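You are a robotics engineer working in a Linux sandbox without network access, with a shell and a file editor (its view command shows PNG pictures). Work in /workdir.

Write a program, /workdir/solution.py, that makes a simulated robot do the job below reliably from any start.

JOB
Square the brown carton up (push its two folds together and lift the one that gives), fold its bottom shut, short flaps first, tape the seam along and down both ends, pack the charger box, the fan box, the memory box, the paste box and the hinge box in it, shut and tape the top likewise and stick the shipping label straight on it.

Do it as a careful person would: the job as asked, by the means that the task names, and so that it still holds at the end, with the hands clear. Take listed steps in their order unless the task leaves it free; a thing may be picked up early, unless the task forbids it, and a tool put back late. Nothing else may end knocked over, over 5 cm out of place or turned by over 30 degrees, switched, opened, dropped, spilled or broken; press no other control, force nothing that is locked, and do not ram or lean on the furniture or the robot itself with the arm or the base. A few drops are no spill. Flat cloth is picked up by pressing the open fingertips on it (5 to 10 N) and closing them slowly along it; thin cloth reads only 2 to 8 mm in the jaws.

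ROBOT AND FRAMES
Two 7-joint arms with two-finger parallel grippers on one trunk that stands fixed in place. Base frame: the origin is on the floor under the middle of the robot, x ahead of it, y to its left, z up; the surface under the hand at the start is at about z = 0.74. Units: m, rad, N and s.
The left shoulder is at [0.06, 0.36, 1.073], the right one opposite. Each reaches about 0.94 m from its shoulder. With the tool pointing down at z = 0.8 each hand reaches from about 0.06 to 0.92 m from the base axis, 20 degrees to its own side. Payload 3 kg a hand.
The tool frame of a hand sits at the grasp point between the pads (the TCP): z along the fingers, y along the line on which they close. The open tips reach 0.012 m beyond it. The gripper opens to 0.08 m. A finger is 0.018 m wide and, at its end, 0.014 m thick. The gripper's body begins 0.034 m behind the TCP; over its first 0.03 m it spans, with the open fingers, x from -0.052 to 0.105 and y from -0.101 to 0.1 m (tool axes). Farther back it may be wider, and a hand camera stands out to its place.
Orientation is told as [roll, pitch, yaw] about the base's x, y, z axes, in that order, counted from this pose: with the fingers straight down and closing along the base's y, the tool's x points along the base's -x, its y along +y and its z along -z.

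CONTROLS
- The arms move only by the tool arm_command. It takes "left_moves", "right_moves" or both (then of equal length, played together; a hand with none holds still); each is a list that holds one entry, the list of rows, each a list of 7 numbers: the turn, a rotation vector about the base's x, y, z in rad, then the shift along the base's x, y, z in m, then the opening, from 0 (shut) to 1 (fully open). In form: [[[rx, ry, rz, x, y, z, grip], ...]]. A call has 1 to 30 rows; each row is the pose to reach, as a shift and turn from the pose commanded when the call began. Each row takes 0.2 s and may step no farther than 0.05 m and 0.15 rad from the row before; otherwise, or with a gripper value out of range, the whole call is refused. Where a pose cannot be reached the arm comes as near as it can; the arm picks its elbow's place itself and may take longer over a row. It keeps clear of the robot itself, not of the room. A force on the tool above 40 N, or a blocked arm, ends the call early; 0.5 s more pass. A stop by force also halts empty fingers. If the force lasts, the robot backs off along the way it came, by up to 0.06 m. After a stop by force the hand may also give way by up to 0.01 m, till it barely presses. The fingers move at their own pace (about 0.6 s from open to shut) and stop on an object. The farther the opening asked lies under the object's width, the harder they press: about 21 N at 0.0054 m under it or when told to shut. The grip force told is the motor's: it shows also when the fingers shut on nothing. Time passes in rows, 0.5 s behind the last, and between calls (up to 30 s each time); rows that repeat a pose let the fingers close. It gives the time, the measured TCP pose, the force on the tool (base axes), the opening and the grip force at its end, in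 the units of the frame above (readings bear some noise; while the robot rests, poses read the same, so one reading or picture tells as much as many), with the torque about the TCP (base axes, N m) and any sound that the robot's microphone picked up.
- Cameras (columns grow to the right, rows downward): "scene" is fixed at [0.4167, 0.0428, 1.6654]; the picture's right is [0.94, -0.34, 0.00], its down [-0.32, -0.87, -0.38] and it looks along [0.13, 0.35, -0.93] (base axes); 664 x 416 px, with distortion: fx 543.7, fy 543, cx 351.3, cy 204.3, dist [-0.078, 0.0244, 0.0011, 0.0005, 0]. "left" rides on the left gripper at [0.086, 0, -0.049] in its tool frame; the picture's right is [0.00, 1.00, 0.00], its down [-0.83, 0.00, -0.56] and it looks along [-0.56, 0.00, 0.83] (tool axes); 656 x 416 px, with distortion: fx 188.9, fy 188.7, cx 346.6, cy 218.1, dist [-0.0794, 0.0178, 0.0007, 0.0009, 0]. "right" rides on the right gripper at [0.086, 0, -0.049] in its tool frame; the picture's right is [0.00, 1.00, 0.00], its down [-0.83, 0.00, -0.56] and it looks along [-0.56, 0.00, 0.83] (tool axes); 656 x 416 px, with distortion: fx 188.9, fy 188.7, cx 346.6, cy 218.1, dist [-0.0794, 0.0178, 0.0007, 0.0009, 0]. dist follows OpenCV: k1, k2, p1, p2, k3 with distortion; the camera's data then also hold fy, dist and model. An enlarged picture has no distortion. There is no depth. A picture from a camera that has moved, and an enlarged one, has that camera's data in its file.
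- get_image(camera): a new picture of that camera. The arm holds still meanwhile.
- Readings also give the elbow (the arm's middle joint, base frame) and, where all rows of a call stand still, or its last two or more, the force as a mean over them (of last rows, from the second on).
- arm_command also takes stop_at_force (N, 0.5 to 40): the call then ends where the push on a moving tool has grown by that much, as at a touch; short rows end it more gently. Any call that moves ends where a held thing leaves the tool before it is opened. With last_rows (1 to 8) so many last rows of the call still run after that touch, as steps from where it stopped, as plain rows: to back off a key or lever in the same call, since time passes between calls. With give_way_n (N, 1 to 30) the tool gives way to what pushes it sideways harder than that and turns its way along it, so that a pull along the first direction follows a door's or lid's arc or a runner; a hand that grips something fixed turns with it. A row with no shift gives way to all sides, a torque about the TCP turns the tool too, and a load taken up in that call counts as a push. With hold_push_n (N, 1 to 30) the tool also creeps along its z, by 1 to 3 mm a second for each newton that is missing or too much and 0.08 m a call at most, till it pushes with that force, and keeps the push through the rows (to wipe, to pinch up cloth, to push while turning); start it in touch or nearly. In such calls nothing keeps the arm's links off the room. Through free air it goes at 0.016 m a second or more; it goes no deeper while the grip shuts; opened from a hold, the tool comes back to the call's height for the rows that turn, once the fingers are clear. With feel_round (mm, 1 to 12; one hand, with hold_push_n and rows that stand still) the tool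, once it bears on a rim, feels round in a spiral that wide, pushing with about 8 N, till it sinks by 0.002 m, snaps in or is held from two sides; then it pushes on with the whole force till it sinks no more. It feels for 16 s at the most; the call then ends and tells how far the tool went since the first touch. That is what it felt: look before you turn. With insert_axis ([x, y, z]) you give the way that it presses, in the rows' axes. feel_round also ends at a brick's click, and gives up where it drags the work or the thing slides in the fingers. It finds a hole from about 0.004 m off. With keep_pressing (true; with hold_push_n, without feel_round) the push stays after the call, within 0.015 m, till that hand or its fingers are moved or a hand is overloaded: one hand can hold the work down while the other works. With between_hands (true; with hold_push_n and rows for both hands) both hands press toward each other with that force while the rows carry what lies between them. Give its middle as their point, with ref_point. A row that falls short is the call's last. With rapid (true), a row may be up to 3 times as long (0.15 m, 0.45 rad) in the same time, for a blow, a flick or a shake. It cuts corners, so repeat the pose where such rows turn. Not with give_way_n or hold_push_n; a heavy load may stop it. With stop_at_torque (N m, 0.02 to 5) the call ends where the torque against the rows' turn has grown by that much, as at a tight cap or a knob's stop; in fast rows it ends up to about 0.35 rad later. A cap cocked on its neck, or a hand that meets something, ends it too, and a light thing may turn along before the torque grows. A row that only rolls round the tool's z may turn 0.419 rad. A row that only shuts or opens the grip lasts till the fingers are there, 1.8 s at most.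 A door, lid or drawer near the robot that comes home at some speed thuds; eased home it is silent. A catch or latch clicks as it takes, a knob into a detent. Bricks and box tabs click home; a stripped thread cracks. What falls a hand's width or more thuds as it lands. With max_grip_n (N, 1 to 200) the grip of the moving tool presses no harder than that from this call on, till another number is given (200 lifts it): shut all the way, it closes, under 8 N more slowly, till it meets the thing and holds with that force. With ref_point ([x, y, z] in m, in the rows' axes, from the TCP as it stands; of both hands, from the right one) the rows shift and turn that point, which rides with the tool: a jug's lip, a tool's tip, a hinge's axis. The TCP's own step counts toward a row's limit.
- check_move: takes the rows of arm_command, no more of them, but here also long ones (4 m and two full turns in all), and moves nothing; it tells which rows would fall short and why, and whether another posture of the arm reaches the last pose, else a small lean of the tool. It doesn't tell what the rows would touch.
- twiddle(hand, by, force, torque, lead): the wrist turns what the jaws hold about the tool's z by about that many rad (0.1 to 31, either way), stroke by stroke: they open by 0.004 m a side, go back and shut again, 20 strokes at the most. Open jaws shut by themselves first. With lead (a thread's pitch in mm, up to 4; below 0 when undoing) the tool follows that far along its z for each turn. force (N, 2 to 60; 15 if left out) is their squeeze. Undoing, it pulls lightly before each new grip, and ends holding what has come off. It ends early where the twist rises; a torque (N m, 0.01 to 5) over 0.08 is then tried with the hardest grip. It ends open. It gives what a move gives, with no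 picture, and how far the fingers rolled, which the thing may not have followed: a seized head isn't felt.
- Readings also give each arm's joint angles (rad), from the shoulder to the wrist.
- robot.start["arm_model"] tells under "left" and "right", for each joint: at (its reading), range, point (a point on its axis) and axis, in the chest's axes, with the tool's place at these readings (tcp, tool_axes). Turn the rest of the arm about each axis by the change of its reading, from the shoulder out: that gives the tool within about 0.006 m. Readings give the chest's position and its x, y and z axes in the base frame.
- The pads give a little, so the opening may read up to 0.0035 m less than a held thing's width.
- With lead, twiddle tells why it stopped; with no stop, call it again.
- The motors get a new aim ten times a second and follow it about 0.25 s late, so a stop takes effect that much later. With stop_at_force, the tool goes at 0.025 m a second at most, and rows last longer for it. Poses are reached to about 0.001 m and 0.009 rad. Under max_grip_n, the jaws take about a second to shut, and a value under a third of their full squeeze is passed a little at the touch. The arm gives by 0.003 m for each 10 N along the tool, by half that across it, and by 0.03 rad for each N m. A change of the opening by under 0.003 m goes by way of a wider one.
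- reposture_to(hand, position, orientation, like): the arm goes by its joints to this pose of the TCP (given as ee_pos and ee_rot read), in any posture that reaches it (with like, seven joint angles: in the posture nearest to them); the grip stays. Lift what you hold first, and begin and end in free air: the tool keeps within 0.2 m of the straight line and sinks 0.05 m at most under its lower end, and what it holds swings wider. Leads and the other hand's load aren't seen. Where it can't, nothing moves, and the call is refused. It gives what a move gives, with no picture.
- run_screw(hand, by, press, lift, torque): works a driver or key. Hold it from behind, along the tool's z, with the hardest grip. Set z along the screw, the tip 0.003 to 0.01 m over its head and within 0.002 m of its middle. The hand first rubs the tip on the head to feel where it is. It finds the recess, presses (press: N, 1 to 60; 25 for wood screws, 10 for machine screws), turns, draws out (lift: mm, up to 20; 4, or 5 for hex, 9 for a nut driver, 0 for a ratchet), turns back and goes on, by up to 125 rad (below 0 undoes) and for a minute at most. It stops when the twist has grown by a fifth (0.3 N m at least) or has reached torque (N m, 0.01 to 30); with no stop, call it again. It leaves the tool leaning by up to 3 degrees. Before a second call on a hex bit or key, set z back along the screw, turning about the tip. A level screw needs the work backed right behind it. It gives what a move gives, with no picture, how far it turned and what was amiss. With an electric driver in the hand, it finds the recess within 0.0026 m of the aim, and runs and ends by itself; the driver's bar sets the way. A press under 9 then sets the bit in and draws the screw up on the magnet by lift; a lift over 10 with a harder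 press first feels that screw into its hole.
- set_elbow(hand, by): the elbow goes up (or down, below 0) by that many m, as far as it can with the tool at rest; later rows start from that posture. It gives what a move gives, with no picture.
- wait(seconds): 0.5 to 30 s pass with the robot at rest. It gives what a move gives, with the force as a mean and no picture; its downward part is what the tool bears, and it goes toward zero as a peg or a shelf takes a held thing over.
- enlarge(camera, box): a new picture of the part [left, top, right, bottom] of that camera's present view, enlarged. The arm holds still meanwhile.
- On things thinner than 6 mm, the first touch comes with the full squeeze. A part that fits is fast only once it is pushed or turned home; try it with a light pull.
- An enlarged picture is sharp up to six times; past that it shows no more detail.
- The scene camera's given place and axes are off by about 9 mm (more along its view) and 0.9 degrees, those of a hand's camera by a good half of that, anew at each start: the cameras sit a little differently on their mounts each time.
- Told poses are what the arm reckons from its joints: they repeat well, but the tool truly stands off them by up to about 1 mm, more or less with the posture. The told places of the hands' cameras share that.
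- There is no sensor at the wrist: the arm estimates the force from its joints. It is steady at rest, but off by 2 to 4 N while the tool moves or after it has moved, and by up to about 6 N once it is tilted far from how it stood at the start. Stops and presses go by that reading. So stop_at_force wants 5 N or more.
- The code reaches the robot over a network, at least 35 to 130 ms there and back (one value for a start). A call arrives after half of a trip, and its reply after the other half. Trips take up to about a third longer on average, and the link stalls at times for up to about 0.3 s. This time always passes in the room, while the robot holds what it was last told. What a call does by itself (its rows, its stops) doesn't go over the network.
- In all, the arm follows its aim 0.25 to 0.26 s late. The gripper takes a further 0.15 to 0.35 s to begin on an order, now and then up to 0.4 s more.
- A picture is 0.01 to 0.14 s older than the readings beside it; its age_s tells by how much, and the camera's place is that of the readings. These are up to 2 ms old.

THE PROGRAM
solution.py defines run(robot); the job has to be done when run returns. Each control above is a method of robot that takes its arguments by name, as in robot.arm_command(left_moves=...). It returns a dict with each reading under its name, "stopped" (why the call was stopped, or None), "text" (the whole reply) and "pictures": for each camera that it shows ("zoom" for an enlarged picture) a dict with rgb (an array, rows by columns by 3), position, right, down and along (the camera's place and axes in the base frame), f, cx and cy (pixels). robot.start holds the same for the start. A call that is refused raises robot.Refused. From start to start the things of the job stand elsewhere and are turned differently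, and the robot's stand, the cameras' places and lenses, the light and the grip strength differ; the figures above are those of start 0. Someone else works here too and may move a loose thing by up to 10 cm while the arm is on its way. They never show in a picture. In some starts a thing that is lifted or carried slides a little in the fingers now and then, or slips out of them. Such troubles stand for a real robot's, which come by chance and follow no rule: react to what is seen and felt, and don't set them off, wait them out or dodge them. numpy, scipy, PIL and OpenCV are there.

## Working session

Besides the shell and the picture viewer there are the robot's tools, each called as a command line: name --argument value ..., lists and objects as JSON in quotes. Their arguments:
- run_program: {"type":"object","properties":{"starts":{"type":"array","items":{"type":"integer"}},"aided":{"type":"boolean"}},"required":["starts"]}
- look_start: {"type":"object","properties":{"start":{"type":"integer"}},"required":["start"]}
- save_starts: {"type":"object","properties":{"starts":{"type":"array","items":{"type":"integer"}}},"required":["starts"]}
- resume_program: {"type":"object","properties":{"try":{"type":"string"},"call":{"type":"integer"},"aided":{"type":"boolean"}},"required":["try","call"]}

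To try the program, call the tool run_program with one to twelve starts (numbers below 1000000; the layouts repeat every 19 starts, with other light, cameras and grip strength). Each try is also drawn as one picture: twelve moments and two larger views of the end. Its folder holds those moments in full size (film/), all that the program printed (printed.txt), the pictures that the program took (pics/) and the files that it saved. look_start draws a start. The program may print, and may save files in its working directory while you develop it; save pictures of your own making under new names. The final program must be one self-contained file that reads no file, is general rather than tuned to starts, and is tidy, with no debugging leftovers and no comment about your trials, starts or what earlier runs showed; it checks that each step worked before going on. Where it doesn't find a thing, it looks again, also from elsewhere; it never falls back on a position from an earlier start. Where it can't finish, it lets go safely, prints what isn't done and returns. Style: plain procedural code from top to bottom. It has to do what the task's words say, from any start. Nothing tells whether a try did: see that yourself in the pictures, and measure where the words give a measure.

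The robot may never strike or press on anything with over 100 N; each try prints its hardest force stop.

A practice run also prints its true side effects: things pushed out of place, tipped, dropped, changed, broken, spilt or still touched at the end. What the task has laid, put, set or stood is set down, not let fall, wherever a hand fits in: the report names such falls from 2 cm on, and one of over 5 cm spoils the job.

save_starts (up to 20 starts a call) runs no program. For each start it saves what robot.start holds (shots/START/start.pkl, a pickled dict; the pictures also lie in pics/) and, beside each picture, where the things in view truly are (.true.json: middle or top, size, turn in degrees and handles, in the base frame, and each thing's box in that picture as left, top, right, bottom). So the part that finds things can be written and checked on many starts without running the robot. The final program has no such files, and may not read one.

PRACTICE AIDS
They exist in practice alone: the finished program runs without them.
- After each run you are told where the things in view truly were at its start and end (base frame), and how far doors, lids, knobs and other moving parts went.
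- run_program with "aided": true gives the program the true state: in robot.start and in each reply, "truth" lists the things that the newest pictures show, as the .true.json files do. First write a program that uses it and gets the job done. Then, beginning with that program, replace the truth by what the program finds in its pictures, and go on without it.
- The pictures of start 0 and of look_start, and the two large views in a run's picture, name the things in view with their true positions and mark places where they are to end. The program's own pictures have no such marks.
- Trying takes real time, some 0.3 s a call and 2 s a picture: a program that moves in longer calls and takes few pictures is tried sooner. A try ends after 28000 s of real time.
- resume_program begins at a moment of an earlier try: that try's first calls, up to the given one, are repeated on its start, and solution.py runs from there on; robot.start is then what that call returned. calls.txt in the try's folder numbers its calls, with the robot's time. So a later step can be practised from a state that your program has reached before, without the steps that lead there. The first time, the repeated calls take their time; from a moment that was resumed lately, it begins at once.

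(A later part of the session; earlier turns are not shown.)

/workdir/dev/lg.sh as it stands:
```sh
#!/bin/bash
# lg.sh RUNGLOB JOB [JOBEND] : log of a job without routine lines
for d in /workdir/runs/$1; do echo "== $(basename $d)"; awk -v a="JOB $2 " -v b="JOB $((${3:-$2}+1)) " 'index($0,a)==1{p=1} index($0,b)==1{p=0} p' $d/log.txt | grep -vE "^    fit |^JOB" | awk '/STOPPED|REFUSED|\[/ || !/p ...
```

```bash
cd /workdir; W=210 N=400 dev/lg.sh 075_start140 3 | grep -v "^    shows" | awk '/TROUBLE/{t++} t>=1 && t<3' | cut -c1-220 | head -48; echo; W=200 dev/lg.sh 075_start138 5 | head -16; echo; W=150 dev/lg.sh 075_start137 3 | sed -n 10,34p
```

```text
TROUBLE follow<follow<run_tape<use_gun stopped in row 22 (right hand): the held thing left the tool; the commanded pose is now the measured one
#115 t301 wait let_go:2 |l e(-1,0,-2) F(2,0,-1) o43.7 |r e(0,-3,1) F(0,0,-1) o0.0
#116 t302 mv let_go:8 |l F(1,0,-1) o59.7
#117 t303 mv let_go:9 |l e(1,1,0) F(1,0,-2) o59.7
#118 t305 mv let_go:8 |r F(1,2,0) o16.0
#119 t306 mv let_go:9 |r F(1,2,0) o16.0
    locate True gun (0.4542,-0.2089,41.8,178.3,-4.3) ERR(-2,3) 0.8  
    roomiest return_gun:12 0.4 left 0
#143 t362 rp park:1<return_gun:15 r q(0.1,-0.6,0.0,2.4,0.0,1.4,-1.5) dq0.01
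#145 t366 rp take_gun:3<return_gun:16 l q(0.4,0.0,0.4,2.1,-0.5,1.5,-2.6) dq0.38
#146 t368 rp take_gun:3<return_gun:16 l q(1.1,0.1,0.0,2.1,-0.7,1.7,-2.3) dq0.05
#147 t369 rp take_gun:3<return_gun:16 l q(1.2,0.3,0.1,1.8,-0.8,1.6,-1.8) dq0.09
  REFUSED reposture_to left take_gun:3<return_gun:16 it found no way there; nothing moved
#148 t371 rp take_gun:3<return_gun:16 l q(1.5,0.3,-0.2,1.9,-1.0,1.9,-1.4) dq0.05
#149 t372 rp take_gun:3<return_gun:16 l q(1.6,0.4,-0.3,1.8,-1.0,2.0,-1.1) dq0.05
#150 t374 rp take_gun:3<return_gun:16 l q(1.5,0.5,-0.2,1.7,-0.8,1.8,-1.0) dq0.03
  REFUSED reposture_to left take_gun:3<return_gun:16 it found no way there; nothing moved
#151 t375 rp take_gun:3<return_gun:16 l q(1.4,0.5,-0.1,1.5,-0.7,1.6,-1.0) dq0.01
  REFUSED reposture_to left take_gun:3<return_gun:16 it found no way there; nothing moved
#152 t376 rp take_gun:3<return_gun:16 l q(1.2,0.6,0.0,1.5,-0.6,1.5,-1.0) dq0.02
  REFUSED reposture_to left take_gun:3<return_gun:16 it found no way there; nothing moved
  REFUSED reposture_to left take_gun:3<return_gun:16 it found no way there; nothing moved
#153 t378 rp take_gun:3<return_gun:16 l q(1.4,0.6,-0.1,1.6,-0.8,1.8,-0.9) dq0.03
  REFUSED reposture_to left take_gun:3<return_gun:16 it found no way there; nothing moved
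  REFUSED reposture_to left take_gun:3<return_gun:16 it found no way there; nothing moved
#154 t380 rp take_gun:3<return_gun:16 l q(1.6,0.9,-0.4,1.3,-1.1,2.3,-0.5) dq0.02
#155 t381 rp take_gun:3<return_gun:16 l q(1.6,1.0,-0.5,1.2,-1.2,2.4,-0.5) dq0.04
#156 t382 rp take_gun:3<return_gun:16 l q(1.5,0.9,-0.3,1.2,-1.0,2.1,-0.6) dq0.03
  REFUSED reposture_to left take_gun:3<return_gun:16 it found no way there; nothing moved
#157 t384 rp take_gun:3<return_gun:16 l q(1.3,0.8,-0.2,1.3,-0.8,1.8,-0.8) dq0.00
  REFUSED reposture_to left take_gun:3<return_gun:16 it found no way there; nothing moved
#158 t385 rp take_gun:3<return_gun:16 l q(1.3,0.7,-0.1,1.3,-0.6,1.6,-0.9) dq0.02
  REFUSED reposture_to left take_gun:3<return_gun:16 it found no way there; nothing moved
TROUBLE require<prepare<take_gun<return_gun an arm finds no way to its next pose
#162 t387 wait let_go:2 |l F(0,0,-1) o79.4 |r F(0,-1,-2) o80.2
#163 t388 mv let_go:8 |l F(1,-1,-1) o79.4
#164 t389 mv let_go:9 |l e(0,0,-85) F(1,0,-3) o79.4 [left hand out of reach, approached as far as the arm can: row 2 (row 2: the arm would meet the other arm; short by 0.012 m and 0.0 rad)]
#165 t390 mv let_go:8 |r F(1,0,-2) o80.2
#166 t391 mv let_go:9 |r F(1,0,-2) o80.2
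    locate True gun (0.4544,-0.2087,41.8,178.5,-4.4) ERR(-2,3) 0.8  
    roomiest return_gun:12 0.4 left 0
#190 t447 rp park:1<return_gun:15 r q(0.1,-0.6,0.0,2.4,0.0,1.4,-1.5) dq0.02
#192 t450 rp take_gun:3<return_gun:16 l q(0.7,0.1,0.1,2.1,-0.6,1.4,-2.6) dq0.02
#193 t452 rp take_gun:3<return_gun:16 l q(1.1,0.3,0.1,2.0,-0.9,1.5,-2.3) dq0.04
#194 t453 rp take_gun:3<return_gun:16 l q(1.2,0.4,0.1,1.8,-0.9,1.5,-1.8) dq0.06
  REFUSED reposture_to left take_gun:3<return_gun:16 it found no way there; nothing moved
#195 t456 rp take_gun:3<return_gun:16 l q(1.5,0.5,-0.1,1.9,-1.3,2.0,-1.4) dq0.03
#196 t457 rp take_gun:3<return_gun:16 l q(1.6,0.5,-0.2,1.9,-1.3,2.1,-1.2) dq0.03

== 075_start138
    locate True top (0.3752,0.1688,89.3,-0.4,-47.8,-47.6,-44.5,-40.0) ERR(0,1) 0.3 btf=-42 ftf=-43 ltf=-48 lw=89 rtf=-48 rw=89 
    locate True memory (0.5511,0.2348,96.9) ERR(-1,1) 0.9  
    roomiest plan_pick:6 20.0  0
    free_place [np.float64(2.5256726726675067), '(0.6030,0.2048,96.9)'] 
    roomiest drag_free:8 1.1 left 840
#181 t474 rp park:1<drag_free:13 r q(0.1,-0.6,0.0,2.4,0.0,1.4,-1.5) dq0.01
#183 t477 rp drag_free:14<pack:11 l q(0.1,0.1,0.0,2.1,0.2,1.1,-2.4) dq0.00
#185 t481 mv drag_free:15 |l F(-1,0,-1) o4.1
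#187 t485 mv drag_free:17 |l e(-39,-6,-220) F(-1,0,3) o4.3 STOPPED stopped in row 19 (left hand): the force on the tool passed its limit at 40 N 
TROUBLE follow<follow<drag_free stopped in row 19 (left hand): the force on the tool passed its limit at 40 N (the readings are from after the stop); the commanded pose is now the me
#191 t487 wait let_go:2 |l F(-1,0,2) o4.1 |r F(0,0,-1) o80.0
#192 t488 mv let_go:8 |l F(-2,1,2) o20.3
#193 t491 mv let_go:9 |l e(0,1,-1) F(1,0,-1) o20.3
#194 t492 mv let_go:8 |r F(0,1,-1) o80.0
#195 t493 mv let_go:9 |r F(0,1,0) o80.0

#104 t277 mv take_gun:13 |r e(1,0,1) F(0,0,2) o21.4
#105 t280 mv take_gun:13 |r F(3,1,-4) o21.8
#107 t287 mv run_tape:4 |l e(0,-1,5) F(-2,1,13) o43.2 |r e(0,-1,0) F(2,-2,-2) o21.8
#108 t289 mv run_tape:4 |l e(0,-1,5) F(-1,0,12) o43.3 |r e(-1,0,1) F(4,1,-2) o21.8
#109 t290 mv tape_runs:4 |r e(0,0,1) F(5,1,-2) o21.9
#110 t292 mv tape_runs:4 |r F(6,2,-2) o21.9
#111 t293 mv tape_runs:4 |r e(0,0,1) F(4,1,-2) o21.9
#112 t294 mv tape_runs:4 |r e(0,-1,0) F(4,2,-3) o21.9
#113 t298 mv use_gun:15 |l F(-2,0,1) o44.0 |r F(6,1,-4) o21.9
#114 t302 mv use_gun:18 |r F(1,-1,-2) o21.9
#116 t306 mv lay_gun:7 |r e(0,-1,1) F(3,-1,0) o21.9
#117 t308 mv lay_gun:8 |r e(0,0,36) F(2,1,1) o21.8 STOPPED stopped in row 7 (right hand): the force on the tool changed by as much as was asked; the c
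#118 t309 mv lay_gun:10 |r e(-1,0,0) F(2,0,3) o47.8
#119 t311 mv lay_gun:11 |r e(-1,1,0) F(1,0,1) o47.8
#121 t312 mv lay_gun:15 |r e(-1,0,0) F(3,0,1) o47.8
TROUBLE require<stick_on_wall<run_tape<use_gun the tape does not take on an end wall
#125 t314 wait let_go:2 |l F(-2,0,2) o44.0 |r e(-1,0,0) F(3,0,1) o47.8
#126 t315 mv let_go:8 |l F(-2,0,1) o60.0
#127 t316 mv let_go:9 |l F(-2,0,0) o60.0
#128 t318 mv let_go:8 |r F(4,1,1) o63.8
#129 t319 mv let_go:9 |r F(2,0,1) o63.8
    locate True bottom (0.5189,0.1203,13.9,2.1,87.5,85.5,56.0,52.2) ERR(0,-1) -0.1 bbf=53 bw=92 fbf=53 ftf=1 lbf=91 lw=88 rbf=89 rw=88 
    locate True gun (0.6017,-0.1591,9.8,0.0,0.0,0.0) ERR(0,1) -0.2  
#135 t328 rp use_gun:6<tape_shut:4 l q(0.4,-0.3,0.0,2.4,0.0,1.0,-2.5) dq0.04
#137 t332 rp take_gun:3<use_gun:7 r q(0.3,-0.1,0.0,2.4,-0.1,0.5,0.3) dq0.03
```

```bash
cd /workdir; cat dev/sol/30_motion.py; cat dev/x_mid.py
```

```text
# ---------------------------------------------------------------- moving

def call(control, **arguments):
    reply = getattr(ROBOT["link"], control)(**arguments)
    ROBOT.update(reply, sounds=ROBOT["sounds"] + str(reply.get("heard", "")))
    return reply


def holds(hand, width, excess=0.005):
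    return AIM[hand][2] == 0 and -0.005 < ROBOT[hand + "_opening"] - width < excess


def both(pose_of, *arguments, speed=0.2, **named):
    """A step for both hands; pose_of takes the side first, 1 for the left hand."""
    return {"speed": speed, **{hand: pose_of(side, *arguments, **named) for hand, side in SIDE.items()}}


def shifted(pose, shift, opening=None):
    return pose[0] + shift, pose[1], pose[2] if opening is None else opening


def placed(place, *steps):
    """Steps given in the frame of a place, in the base frame."""
    return [{**step, **{hand: (at(place, step[hand][0]), turn(Z, place[2]) @ step[hand][1], step[hand][2])
                        for hand in SIDE if hand in step}} for step in steps]


def fingertip(point, normal, tool, opening, finger=0):
    """The pose in which one fingertip (1 or -1 along the tool's y) or both (0) rest on a point of a face."""
    corners = np.array([(x, side * (0.04 * opening + y), TIP) for side in ((finger,) if finger else (1, -1))
                        for x in (-0.009, 0.009) for y in (0, 0.014)]) @ tool.T
    middle = corners.mean(0)
    return point - middle - normal * ((corners - middle) @ normal).min(), tool, opening


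def push(hand, direction):
    """The force with which a hand pushes in a direction."""
    return -np.dot(ROBOT[hand + "_force"], direction)


def rows_of(steps, start):
    """Per hand, the poses along straight lines through the steps, a row apart."""
    last = dict(start)
    rows = {hand: [] for hand in SIDE if any(hand in step for step in steps)}
    for step in steps:
        goal = {hand: step.get(hand, last[hand]) for hand in rows}
        ways = {hand: (goal[hand][0] - last[hand][0],
                       Rotation.from_matrix(goal[hand][1] @ last[hand][1].T).as_rotvec(degrees=True)) for hand in rows}
        count = int(max(max(np.linalg.norm(shift) / (0.2 * step.get("speed", 0.2)), np.linalg.norm(twist) / 8.3)
                        for shift, twist in ways.values()) - 1e-6) + 1
        for hand, (shift, twist) in ways.items():
            rows[hand] += [(last[hand][0] + k * shift, turn(twist, k) @ last[hand][1], goal[hand][2])
                           for k in np.arange(1, count + 1) / count]
        last.update(goal)
    return rows


def follow(*steps, **options):
    """Moves through the steps; with stop_at_force, tells whether it touched."""
    rows = rows_of(steps, AIM)
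    for first in range(0, max(map(len, rows.values())), ROWS):
        part = {hand: poses[first:first + ROWS] for hand, poses in rows.items()}
        moves = {hand + "_moves": [[np.r_[Rotation.from_matrix(tool @ AIM[hand][1].T).as_rotvec(),
                                          position - AIM[hand][0], opening].tolist()
                                    for position, tool, opening in poses]] for hand, poses in part.items()}
        reply = call("arm_command", **moves, **options)
        hitch = reply["stopped"] or " ".join(f"{key} {reply[key]}" for key in reply if "out of reach" in key)
        for hand, poses in part.items():
            AIM[hand] = (*pose_now(hand), poses[-1][2]) if hitch else poses[-1]
        if hitch and not (options and reply["stopped"]):
            raise Trouble(hitch)
        if hitch:
            return True
    return False


def set_grip(opening, *hands):
    follow(*[{hand: shifted(AIM[hand], 0, opening) for hand in hands}] * 2)


def obstacles(*but):
    """Blocks for the table, the wall on its left, the apparatus on its right and the things on it."""
    table = PLACES["table"]
    blocks = [at(table, block((0, -0.4, -0.05), (TABLE_SIZE[0], 2, 0.1))),
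              at(table, block((0, TABLE_SIZE[1] / 2 + 0.495, 0), (4, 1, 4))),
              at(table, block((0.15, -TABLE_SIZE[1] / 2 - 0.34, 0), (0.4, 0.6, 0.26)))] * ("table" not in but)
    for name, place in PLACES.items():
        if name in (*but, "table", "packing"):
            continue
        if name == "leaflet":
            blocks.append(at(place, leaflet_part(LEAFLET[1])))
        elif name == "gun":
            blocks += [at(place, part) for part in gun_parts(*place[3:])[1:]]
        else:
            blocks += shape(name, place)
    return blocks


def hand_room(poses, blocks):
    """For each pose of a hand, the least gap to the blocks of its body, and that of its fingers."""
    arm = ARMS["left"]
    own = arm["link"] == 7
    positions, tools, openings = (np.array(column) for column in zip(*poses))
    body, (fingers, radii) = (arm["middle"][own] - arm["tcp"]) @ arm["tool_axes"].T, finger_balls(openings)
    return (clearance(positions[:, None] + body @ tools.transpose(0, 2, 1), arm["radius"][own], blocks),
            clearance(positions[:, None] + fingers @ tools.transpose(0, 2, 1), radii, blocks))


def room_around(place, size):
    """The gap between the carton, covering that size at a place, and the other things."""
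    shares = np.linspace(-0.5, 0.5, 15)
    points = at(place, [(x * size[0], y * size[1], 0.014) for x in shares for y in shares])
    return clearance(points, 0, obstacles("table", "flat", *HINGE))


def lack(value, wanted):
    """A cost that is 0 from the wanted value up, 1 at nothing and grows fast below that."""
    return np.maximum(1 - value / wanted, 0) ** 2


def ball_gap(first, first_radii, second, second_radii):
    squares = np.sum(first ** 2, -1)[..., None] + np.sum(second ** 2, -1)[..., None, :] - 2 * first @ second.swapaxes(-1, -2)
    return (np.sqrt(np.maximum(squares, 0)) - first_radii[:, None] - second_radii).min((-2, -1))


def postures(hand, paths, blocks):
    """Tries each path (equally many poses) from many postures of the arm.

    Gives the costs (path, posture) and the joint angles (path, posture, pose).
    """
    arm, now = ARMS[hand], joints_now(hand)
    seeds = np.array([(swing, 0.2 + 0.6 * abs(swing), -swing, 2.2, roll, 0.8, 0)
                      for swing in (0, -0.5, 0.5, -1.2, 1.2) for roll in (0, -1.7, 1.7)] + [now[0]])
    positions = np.repeat([[pose[0] for pose in path] for path in paths], len(seeds), axis=0)
    tools = np.repeat([[pose[1] for pose in path] for path in paths], len(seeds), axis=0)
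    joints = np.tile(seeds, (len(paths), 1))
    wrists = positions[:, 0] - 0.2 * tools[:, 0, :, 2] - arm["shoulder"]
    joints[:, 0] -= SIDE[hand] * np.arctan2(wrists[:, 1], wrists[:, 0])
    joints[len(seeds) - 1::len(seeds)] = now
    rest = arm["tool_axes"] @ link_frames(hand, joints)[0][:, 7].transpose(0, 2, 1) @ tools[:, 0]
    roll = np.arctan2(rest[:, 1, 0] - rest[:, 0, 1], rest[:, 0, 0] + rest[:, 1, 1])
    middle = arm["range"][6].mean()
    joints[:, 6] = middle + wrap(joints[:, 6] + roll * (arm["axis"][6] @ arm["tool_axes"][2]) - middle, 2 * np.pi)

    track, worst = [], 0
    outer, own = arm["link"] >= 5, (arm["link"] > 0) & (arm["link"] < 7)
    columns = [np.concatenate([each[key][each["link"] == 0] for each in ARMS.values()]) for key in ("middle", "radius")]
    for i in range(positions.shape[1]):
        joints, miss = solve_joints(hand, joints, positions[:, i], tools[:, i], 5 if i else 25)
        balls = arm_balls(hand, joints)
        margin = np.minimum(joints - arm["range"][:, 0], arm["range"][:, 1] - joints).min(1)
        cost = (4000 * np.maximum(miss - 0.001, 0) + 5 * lack(margin, 0.2) + 3 * (1.4 - balls[:, 9, 2])
                + 8 * lack(clearance(balls[:, own], arm["radius"][own], blocks), 0.025)
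                + 8 * lack(ball_gap(balls[:, outer], arm["radius"][outer], *columns), 0.06))
        worst = np.maximum(worst, cost)
        track.append(joints)
    costs = worst + 0.1 * np.linalg.norm(track[0] - now, axis=1) + np.mean(np.square(track), axis=0)[:, 2]
    return costs.reshape(len(paths), -1), np.stack(track, 1).reshape(len(paths), len(seeds), -1, 7)


def swerve(positions):
    """How far ways of the tool (last axis but one) sink under their lower end, and stray from the straight line."""
    first, last = positions[..., :1, :], positions[..., -1:, :]
    line = first + np.linspace(0, 1, positions.shape[-2])[:, None] * (last - first)
    return (np.minimum(first, last) - positions)[..., 2].max(-1), np.linalg.norm(positions - line, axis=-1).max(-1)


def way_costs(hand, ways):
    """For ways of joint angles, a cost that grows as the arm nears things or the robot, or the tool swerves."""
    arm, other, blocks = ARMS[hand], OTHER[hand], obstacles()
    moving, outer = arm["link"] > 0, arm["link"] >= 5
    balls, positions = arm_balls(hand, ways.reshape(-1, 7)), tool_poses(hand, ways.reshape(-1, 7))[0]
    gaps = [clearance(balls[:, moving], arm["radius"][moving], blocks), clearance(positions[:, None], 0.03, blocks),
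            ball_gap(balls[:, outer], arm["radius"][outer], arm["middle"][~moving], arm["radius"][~moving] + 0.01),
            ball_gap(balls, arm["radius"], arm_balls(other, joints_now(other)), ARMS[other]["radius"])]
    sink, stray = swerve(positions.reshape(len(ways), -1, 3))
    return (lack(np.array(gaps), 0.03).reshape(4, len(ways), -1).sum((0, 2))
            + lack(0.06 - sink, 0.03) + lack(0.22 - stray, 0.07))


def route(hand, goal):
    """Joint angles along a way to the goal, bowed as far as it takes to make it a good one."""
    shares, chance = np.linspace(0, 1, 17)[:, None], np.random.default_rng(0)
    straight, bows = joints_now(hand) + shares * (goal - joints_now(hand)), np.zeros((1, 7))
    for spread in (0.6, 0.4, 0.3, 0.2, 0.1, 0):
        ways = np.clip(straight + 4 * shares * (1 - shares) * bows[:, None], *(ARMS[hand]["range"] + (0.05, -0.05)).T)
        costs = way_costs(hand, ways) + 0.5 * np.linalg.norm(bows, axis=1)
        if costs.min() < 0.5:
            break
        bows = bows[costs.argmin()] + spread * np.vstack([np.zeros(7), chance.normal(size=(60, 7))])
    return ways[costs.argmin()]


def travel(hand, way, pose, insist, leeway):
    """Takes an arm along a way of joint angles to a pose; in halves if the way is bent, or refused and insisted on."""
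    positions, tools = tool_poses(hand, way)
    sink, stray = swerve(positions)
    if sink < 0.04 and stray < leeway and np.abs(way - np.linspace(way[0], way[-1], len(way))).max() < 0.1:
        try:
            reply = call("reposture_to", hand=hand, position=pose[0].tolist(), like=way[-1].tolist(),
                         orientation=Rotation.from_matrix(pose[1] @ DOWN).as_euler("xyz").tolist())
            AIM[hand] = (*(pose_now(hand) if reply["stopped"] else pose[:2]), AIM[hand][2])
            require(not reply["stopped"], reply["stopped"])
            return True
        except ROBOT["link"].Refused:
            if len(way) == 2 or not insist:
                return False
    half = len(way) // 2
    return (travel(hand, way[:half + 1], (positions[half], tools[half]), insist, leeway)
            and travel(hand, way[half:], pose, insist, leeway))


def best_pair(options):
    """From each arm's costs and tracks of joint angles, the two tracks that go best together, and their cost."""
    costs, tracks, balls = {}, {}, {}
    for hand, (cost, track) in options.items():
        best = np.argsort(cost)[:6]
        costs[hand], tracks[hand] = cost[best], track[best]
        balls[hand] = arm_balls(hand, track[best].reshape(-1, 7)).reshape(len(best), track.shape[1], -1, 3)
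    gaps = ball_gap(balls["left"][:, None], ARMS["left"]["radius"], balls["right"], ARMS["right"]["radius"])
    total = costs["left"][:, None] + costs["right"] + 6 * lack(gaps - 0.015, 0.05).max(2)
    left, right = np.unravel_index(total.argmin(), total.shape)
    return {"left": tracks["left"][left], "right": tracks["right"][right]}, total.min()


def prepare(*steps, but=()):
    """Brings the hands to the first step, in the postures that suit all the steps best."""
    rows = rows_of([dict(step, speed=0.2) for step in steps], {**AIM, **steps[0]})
    options = {hand: (np.zeros(1), joints_now(hand)[None]) for hand in SIDE}
    for hand, poses in rows.items():
        (cost,), (track,) = postures(hand, [poses[:-1:2] + poses[-1:]], obstacles(*but))
        ways = np.linspace(joints_now(hand), track[:, 0], 9, axis=1)
        options[hand] = cost + np.minimum(way_costs(hand, ways), 1.5), track
    tracks, _ = best_pair(options)

    # The hand that gives room goes first.
    waiting = sorted((hand for hand in rows if np.abs(tracks[hand][0] - joints_now(hand)).max() > 0.15),
                     key=lambda hand: SIDE[hand] * (AIM[hand][0][1] - steps[0][hand][0][1]))
    for terms in ((False, 0.06), (True, 0.06), (True, 0.18), (True, 0.18)):
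        waiting = [hand for hand in waiting if not travel(hand, route(hand, tracks[hand][0]), steps[0][hand], *terms)]
    require(not waiting, "an arm finds no way to its next pose")
    follow(dict(steps[0], speed=0.2))


def effort(trials, *but):
    """For each list of steps of both hands, a cost that grows as the arms get cramped or near to things."""
    blocks, options, costs = obstacles(*but), {}, 0
    rows = [rows_of([dict(step, speed=9) for step in steps], steps[0]) for steps in trials]
    count = max(len(row["left"]) for row in rows)
    for hand in SIDE:
        paths = [row[hand] + row[hand][-1:] * (count - len(row[hand])) for row in rows]
        options[hand] = postures(hand, paths, blocks)
        costs = costs + vec(*[8 * lack(hand_room(path, blocks)[0].min(), 0.018) for path in paths])
    return costs + [best_pair({hand: (cost[i], track[i]) for hand, (cost, track) in options.items()})[1]
                    for i in range(len(trials))]


def roomiest(paths, costs, *but):
    """The best of some paths of a hand, once room and reach are added to their costs: its cost, hand and number."""
    blocks, best = obstacles(*but), (CRAMPED, "", 0)
    rooms = np.array([hand_room(path, blocks) for path in paths]).min(2)
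    costs = costs + 16 * lack(rooms, (0.02, 0.008)).sum(1)
    for few in np.array_split(np.argsort(costs), len(paths) // 16 + 1):
        if costs[few[0]] + 1 < best[0]:
            for hand in SIDE:
                reach = postures(hand, [paths[i][:-1:3] + paths[i][-1:] for i in few], blocks)[0].min(1)
                best = min(best, *[(costs[i] + cost / 2, hand, i) for i, cost in zip(few, reach)])
    return best


def look_pose(side, x, y, height=0.34, yaw=0, lean=0):
    """A hand above the table, turned outward by yaw and leaning back by lean."""
    return vec(x, y, TABLE + height), turn(Z, -side * yaw) @ turn(Y, lean) @ DOWN, 1.0


def park(hand):
    prepare({hand: look_pose(1, 0.5, 0.38, 0.68, 90) if hand == "left" else look_pose(-1, 0.42, -0.32, 0.45, 90)})
def _patch():
    LIFTED['gun'] = PLACES['gun']; _D['n'] = 434
    call('wait', seconds=1)
    for h in SIDE: AIM[h] = (*pose_now(h), ROBOT[h + '_opening'] / .08)
    _let_go()
```

```bash
cd /workdir; cat dev/sol/55_tape.py
```

```text
# ---------------------------------------------------------------- the tape gun

# The grip and the tool's axes in the gun's frame: for work, with the hand turned round, and from the side plate's side.
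# The handle's end lies against the hand, so the gun cannot droop.
WORK_HOLD = vec(-0.04, -0.017, 0.003), turn(Y, -19) @ DOWN
TURNED_HOLD = vec(-0.085, -0.017, 0.003), turn(Y, -22) @ turn(Z, 180) @ DOWN
PLATE_HOLD = vec(-0.085, -0.017, -0.003), turn(X, 180) @ TURNED_HOLD[1]


def gun_grip(hand, hold, place, height, opening, speed=0.2):
    """A hand that high over its hold on the gun that lies at a place."""
    (point, tool), (middle, lying) = hold, gun_frame(*place[3:])
    return placed(place, {hand: (middle + lying @ point + height * Z, lying @ tool, opening), "speed": speed})[0]


def gun_lift(hand, hold, place, opening):
    return [gun_grip(hand, hold, place, height, opening, speed) for height, speed in ((0.02, 0.04), (0.12, 0.1), (0.26, 0.2))]


def gun_opening(hold):
    """The opening that leaves the handle play on both sides."""
    return (np.abs(hold[1][:, 1]) @ (0.018, GUN_HANDLE, 0.02) + 0.026) / 0.08


def take_gun(hand, hold):
    opening = gun_opening(hold)
    descent = gun_lift(hand, hold, PLACES["gun"], opening)[::-1]
    prepare(*descent, but=["gun"])
    follow(dict(descent[1], speed=0.2))
    place = look_closely("gun", hand)
    follow(gun_grip(hand, hold, place, 0.03, opening, 0.1))
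    follow(gun_grip(hand, hold, place, 0, opening, 0.025), stop_at_force=12)
    set_grip(0, hand)
    require(ROBOT[hand + "_opening"] > GUN_HANDLE / 2, "the jaws miss the gun's handle")
    LIFTED.setdefault("gun", place)
    lift = gun_lift(hand, hold, place, 0)
    for steps in (lift[:1], lift[1:]):
        follow(*steps)
        require(holds(hand, GUN_HANDLE), "the gun does not stay in the fingers")


def lay_gun(hand, hold):
    """Lays the gun where it was first taken from; it counts as lifted till it is seen to lie there."""
    place = LIFTED["gun"]
    descent = [gun_grip(hand, hold, place, height, 0, speed)
               for height, speed in ((0.26, 0.15), (0.045, 0.15), (0.02, 0.025), (0.002, 0.012), (-0.018, 0.005))]
    *leave, clear = gun_lift(hand, hold, place, 0.6)
    prepare(*descent[:3], but=["gun"])
    follow(descent[1])
    follow(*descent[2:], stop_at_force=8)
    require(holds(hand, GUN_HANDLE), "the gun slipped out of the fingers")
    set_grip(0.6, hand)
    follow(*leave)
    PLACES["gun"] = place
    look_closely("gun", hand, 0.022)
    del LIFTED["gun"]
    follow(clear)


def pass_gun(giver, taker):
    """Passes the gun, nose down, from a hand on the side of its plate to the other hand."""
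    def holding(hand, back, opening):
        (point, tool), hanging = PLATE_HOLD if hand == giver else WORK_HOLD, axes(SIDE[taker] * Y, -Z)
        return {hand: (vec(0.48, 0, 1.2) + hanging @ (point - back * tool[:, 2]), hanging @ tool, opening), "speed": 0.05}

    prepare({**holding(giver, 0, 0), **holding(taker, 0.14, 0.8)}, holding(taker, 0, 0.8), holding(giver, 0.14, 0.8))
    follow(holding(taker, 0, 0.8), stop_at_force=12)
    set_grip(0, taker)
    require(holds(taker, GUN_HANDLE), "the second hand misses the gun's handle")
    set_grip(0.8, giver)
    follow(holding(giver, 0.14, 0.8))
    park(giver)


def tip_gun():
    """Takes a gun that stands on edge by its reel and tips it over onto its plate."""
    def tipping(tool, angle, back, opening):
        rolled = turn(X, -side * angle)
        return placed(place, {"left": (edge + rolled @ (top - edge + back * Z), rolled @ tool, opening)})[0]["left"]

    place = PLACES["gun"]
    side, tape = np.sign(sin(place[3])), gun_parts(*place[3:])[0]
    top, edge = vec(*tape.mean(0)[:2], tape[:, 2].max() - 0.018), side * GUN_WIDTH / 2 * Y
    keys = [*[(0, back, 1) for back in np.linspace(0.21, 0, 8)], *[(angle, 0, 0.65) for angle in (0, 0, 0, 17, 34, 50)],
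            *[(50, back, 1) for back in (0, 0, 0, 0.04)], (30, 0.08, 1), (10, 0.14, 1), (0, 0.21, 1)]
    ways = list(itertools.product((0, 180), (0, -20, 20)))
    paths = [[tipping(turn(Z, yaw) @ turn(Y, tilt) @ DOWN, *key) for key in keys] for yaw, tilt in ways]
    _, hand, best = roomiest(paths, [abs(tilt) / 10 for _, tilt in ways], "gun", *BOXES)
    require(hand, "no hand reaches the gun")
    steps = [{hand: pose, "speed": 0.05} for pose in paths[best]]
    park(OTHER[hand])
    prepare(*steps, but=["gun"])
    follow(*steps)


def return_gun():
    """Lays a gun that fell back in its place, right side up; where room is short, the jaws take it askew."""
    for _ in range(TRIES):
        require(locate("gun", sum((look(*pose) for pose in LOOKS), [])), "the gun is not to be seen")
        if abs(cos(PLACES["gun"][3])) > 0.5:
            break
        tip_gun()
    ways = [(hold, (hold[0], turn(Z, yaw) @ turn(X, roll) @ hold[1]), (hold is TURNED_HOLD) + (abs(yaw) + abs(roll)) / 10)
            for hold in ([WORK_HOLD, TURNED_HOLD] if cos(PLACES["gun"][3]) > 0 else [PLATE_HOLD])
            for yaw, roll in itertools.product((0, -12, 12, -25, 25), repeat=2)]
    paths = [[gun_grip("left", askew_hold, PLACES["gun"], height, gun_opening(askew_hold))["left"]
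              for height in np.linspace(0.26, 0.005, 12)] for _, askew_hold, _ in ways]
    _, hand, best = roomiest(paths, [cost for *_, cost in ways], "gun", *BOXES)
    require(hand, "no hand reaches the gun")
    hold, askew_hold, _ = ways[best]
    park(OTHER[hand])
    take_gun(hand, askew_hold)
    if hold is PLATE_HOLD:
        pass_gun(hand, OTHER[hand])
        hand, hold = OTHER[hand], WORK_HOLD
    lay_gun(hand, hold)


# ---------------------------------------------------------------- taping

def seam_end(end, side):
    """The far (1) or near (-1) end of the seam."""
    return vec(side * (INNER[0] / 2 + CARD), 0, HINGE[end]["long"] + CARD / 2)


def rolling(point, normal, lean, force, speed=0.04, slide=0):
    """A step that presses the roller on a point of a face, with the handle raised by lean toward the robot.

    Slide is how far the gun sits forward in the jaws; give is how far the arm yields to the force.
    """
    (grip, tool), gun = WORK_HOLD, axes(-Y, vec(cos(lean), 0, -sin(lean)))
    arm = gun @ (grip - GUN_ROLLER - slide * X)
    lever = np.cross(Y, arm)
    give = force * (0.0004 * normal + 0.03 * lever * (lever @ normal))
    return {"right": (point + ROLLER * normal - give + arm, gun @ tool, 0), "speed": speed, "give": give}


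def dab_steps(end, side, depth, force):
    """Steps that roll along an end wall to a depth and press there briefly."""
    return [rolling(seam_end(end, side) - depth * Z, side * X, DAB_LEAN[side], press, speed)
            for press, speed in ((2, 0.03), (force, 0.2), (force, 0.2), (2, 0.2))]


def tape_steps(end, slide=0):
    """Steps that hold the flaps shut, go to the far wall, over its edge, along the seam and away from the near wall.

    The roller passes the edges without pressing, lest it catch.
    """
    far, near, backward = seam_end(end, 1), seam_end(end, -1), turn(Z, 180) @ DOWN

    def holding(x, lean, opening):
        return [{"left": fingertip(vec(x, 0, far[2] + height), Z, turn(Y, -lean) @ backward, opening), "speed": speed}
                for height, speed in ((0.06, 0.2), (0.012, 0.08), (-0.005, 0.012))]

    def aside(x, y, height):
        return {"left": (vec(x, y, far[2] + height), turn(Y, 130 * y - 5) @ backward, 0.55)}

    approach = [aside(-0.04, 0.06, 0.14), *holding(-0.085, 20, 0.55), rolling(far + (0.035, 0, 0.06), X, 90, 0, 0.2),
                rolling(far + (0.015, 0, -DABS[0]), X, 90, 0, 0.2)]
    over = [rolling(far + (0.008, 0, 0.012), Z, 90, 0), rolling(far + (-0.012, 0, 0.012), Z, 88, 0)]
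    along = [rolling(far - 0.012 * X, Z, 88, 9, 0.015, slide), rolling(far - 0.05 * X, Z, 88, 11, 0.04, slide),
             {"left": shifted(approach[3]["left"], vec(-0.005, 0.02, 0.025))}, aside(-0.06, 0.12, 0.07), aside(0, 0.2, 0.09),
             *[rolling(far - (0.05 + 0.167 * k) * X, Z, 88 - 52 * k, 11 - 2 * k, 0.05, slide) for k in np.arange(1, 7) / 6],
             aside(0.06, 0.2, 0.09), *holding(0.07, -10, 0.75),
             rolling(near + (-0.005, 0, 0.004), -X, 32, 0, 0.04, slide), rolling(near + (-0.005, 0, -DABS[1]), -X, 28, 0, 0.04, slide)]
    away = [rolling(near + (-0.015, 0, -DABS[0]), -X, 36, 0), rolling(near + (-0.015, 0, 0.08), -X, 45, 0, 0.12)]
    return approach, over, along, away


def tape_runs(stretch, steps):
    """Takes the roller through steps on a stretch of the strip; tells how often the tape was heard to run."""
    ROBOT["sounds"] = ""
    try:
        follow(*steps)
    finally:
        if "rip" in ROBOT["sounds"]:
            TAPED.add(stretch)
    return ROBOT["sounds"].count("rip")


def stick_on_wall(end, side, shift):
    """Presses the tape on an end wall at each depth, ever harder till it is heard to run; over old tape it is silent."""
    place, again = moved(PLACES[end], shift), (end, side) in TAPED
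    for depth in DABS[::side]:
        dabs = [placed(place, *dab_steps(end, side, depth - shift[2], force))
                for force in ((7, 10) if again else (7, 10, 13, 17))]
        require(any(tape_runs((end, side), dab) for dab in dabs) or again, "the tape does not take on an end wall")


def feel_slide(end):
    """Presses the roller on the seam; tells from the arm's yielding how far the gun sits forward in the jaws."""
    slide, (grip, hold) = 0, WORK_HOLD
    for _ in range(TRIES + 1):
        (step,) = placed(PLACES[end], tape_steps(end, slide)[2][0])
        follow(step)
        position, tool = pose_now("right")
        lag = position - AIM["right"][0] + (tool - AIM["right"][1]) @ hold.T @ (GUN_ROLLER - grip)
        slide += lag[2] - step["give"][2]
        if lag[2] > step["give"][2] / 2:
            return slide
    raise Trouble("the roller does not meet the seam")


def run_tape(end):
    """Lays one strip up the far wall, along the seam and down the near wall, and breaks it off."""
    place, before = PLACES[end], set(TAPED)
    approach, over, _, away = tape_steps(end)
    follow(*placed(place, *approach))
    stick_on_wall(end, 1, 0 * X)
    follow(*placed(place, *over))
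    slide = feel_slide(end)
    require(slide < 0.008 or (end, 1) in before, "the gun has slid in the jaws")
    along = placed(place, *tape_steps(end, slide)[2])
    for stretch, steps, runs in (((end, "start"), along[:2], 1), ((end, "rest"), along[2:], 5)):
        require(ROBOT["right_opening"] < GUN_HANDLE + 0.0015, "the gun has turned in the jaws")
        require(tape_runs(stretch, steps) >= runs or stretch in before, "the tape does not run along the seam")
    stick_on_wall(end, -1, -slide * turn(Y, DAB_LEAN[-1])[:, 0])
    TAPED.add((end, "all"))
    follow(*placed(place, *away))


def use_gun(end):
    """Takes the gun, tapes an end of the carton, and lays the gun back whether that worked or not."""
    if not locate("gun", find(end)):
        find("gun")
    place = PLACES[end]
    steps = placed(place, *sum(tape_steps(end), []))
    prepare(steps[0])
    take_gun("right", WORK_HOLD)
    home = dict(gun_lift("right", WORK_HOLD, LIFTED["gun"], 0)[-1], speed=0.15)
    try:
        prepare({**steps[0], "right": AIM["right"]}, *steps, home, but=["gun"])
        run_tape(end)
    finally:
        outward = turn(Z, place[2])[:, 0] * np.sign(AIM["right"][0][0] - place[0])
        rise = max(TABLE + HINGE[end]["long"] + 0.24 - AIM["right"][0][2], 0)
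        follow({"right": shifted(AIM["right"], rise * (Z + 0.2 * outward)), "speed": 0.08},
               {"left": shifted(AIM["left"], 0.08 * Z)}, {"left": shifted(AIM["left"], vec(0, 0.12, 0.15))})
        if holds("right", GUN_HANDLE):
            follow(home)
            lay_gun("right", WORK_HOLD)


def tape_shut(end):
    if "gun" in LIFTED:
        return_gun()
    if (end, "all") not in TAPED:
        use_gun(end)
    PLACES[end] = vec(*PLACES[end][:4], 90, 90, 90, 90)
    if flaps_show(find(end), end, "long", AJAR) > 0.5:
        TAPED.remove((end, "all"))
        raise Trouble("the tape does not hold the flaps")
```

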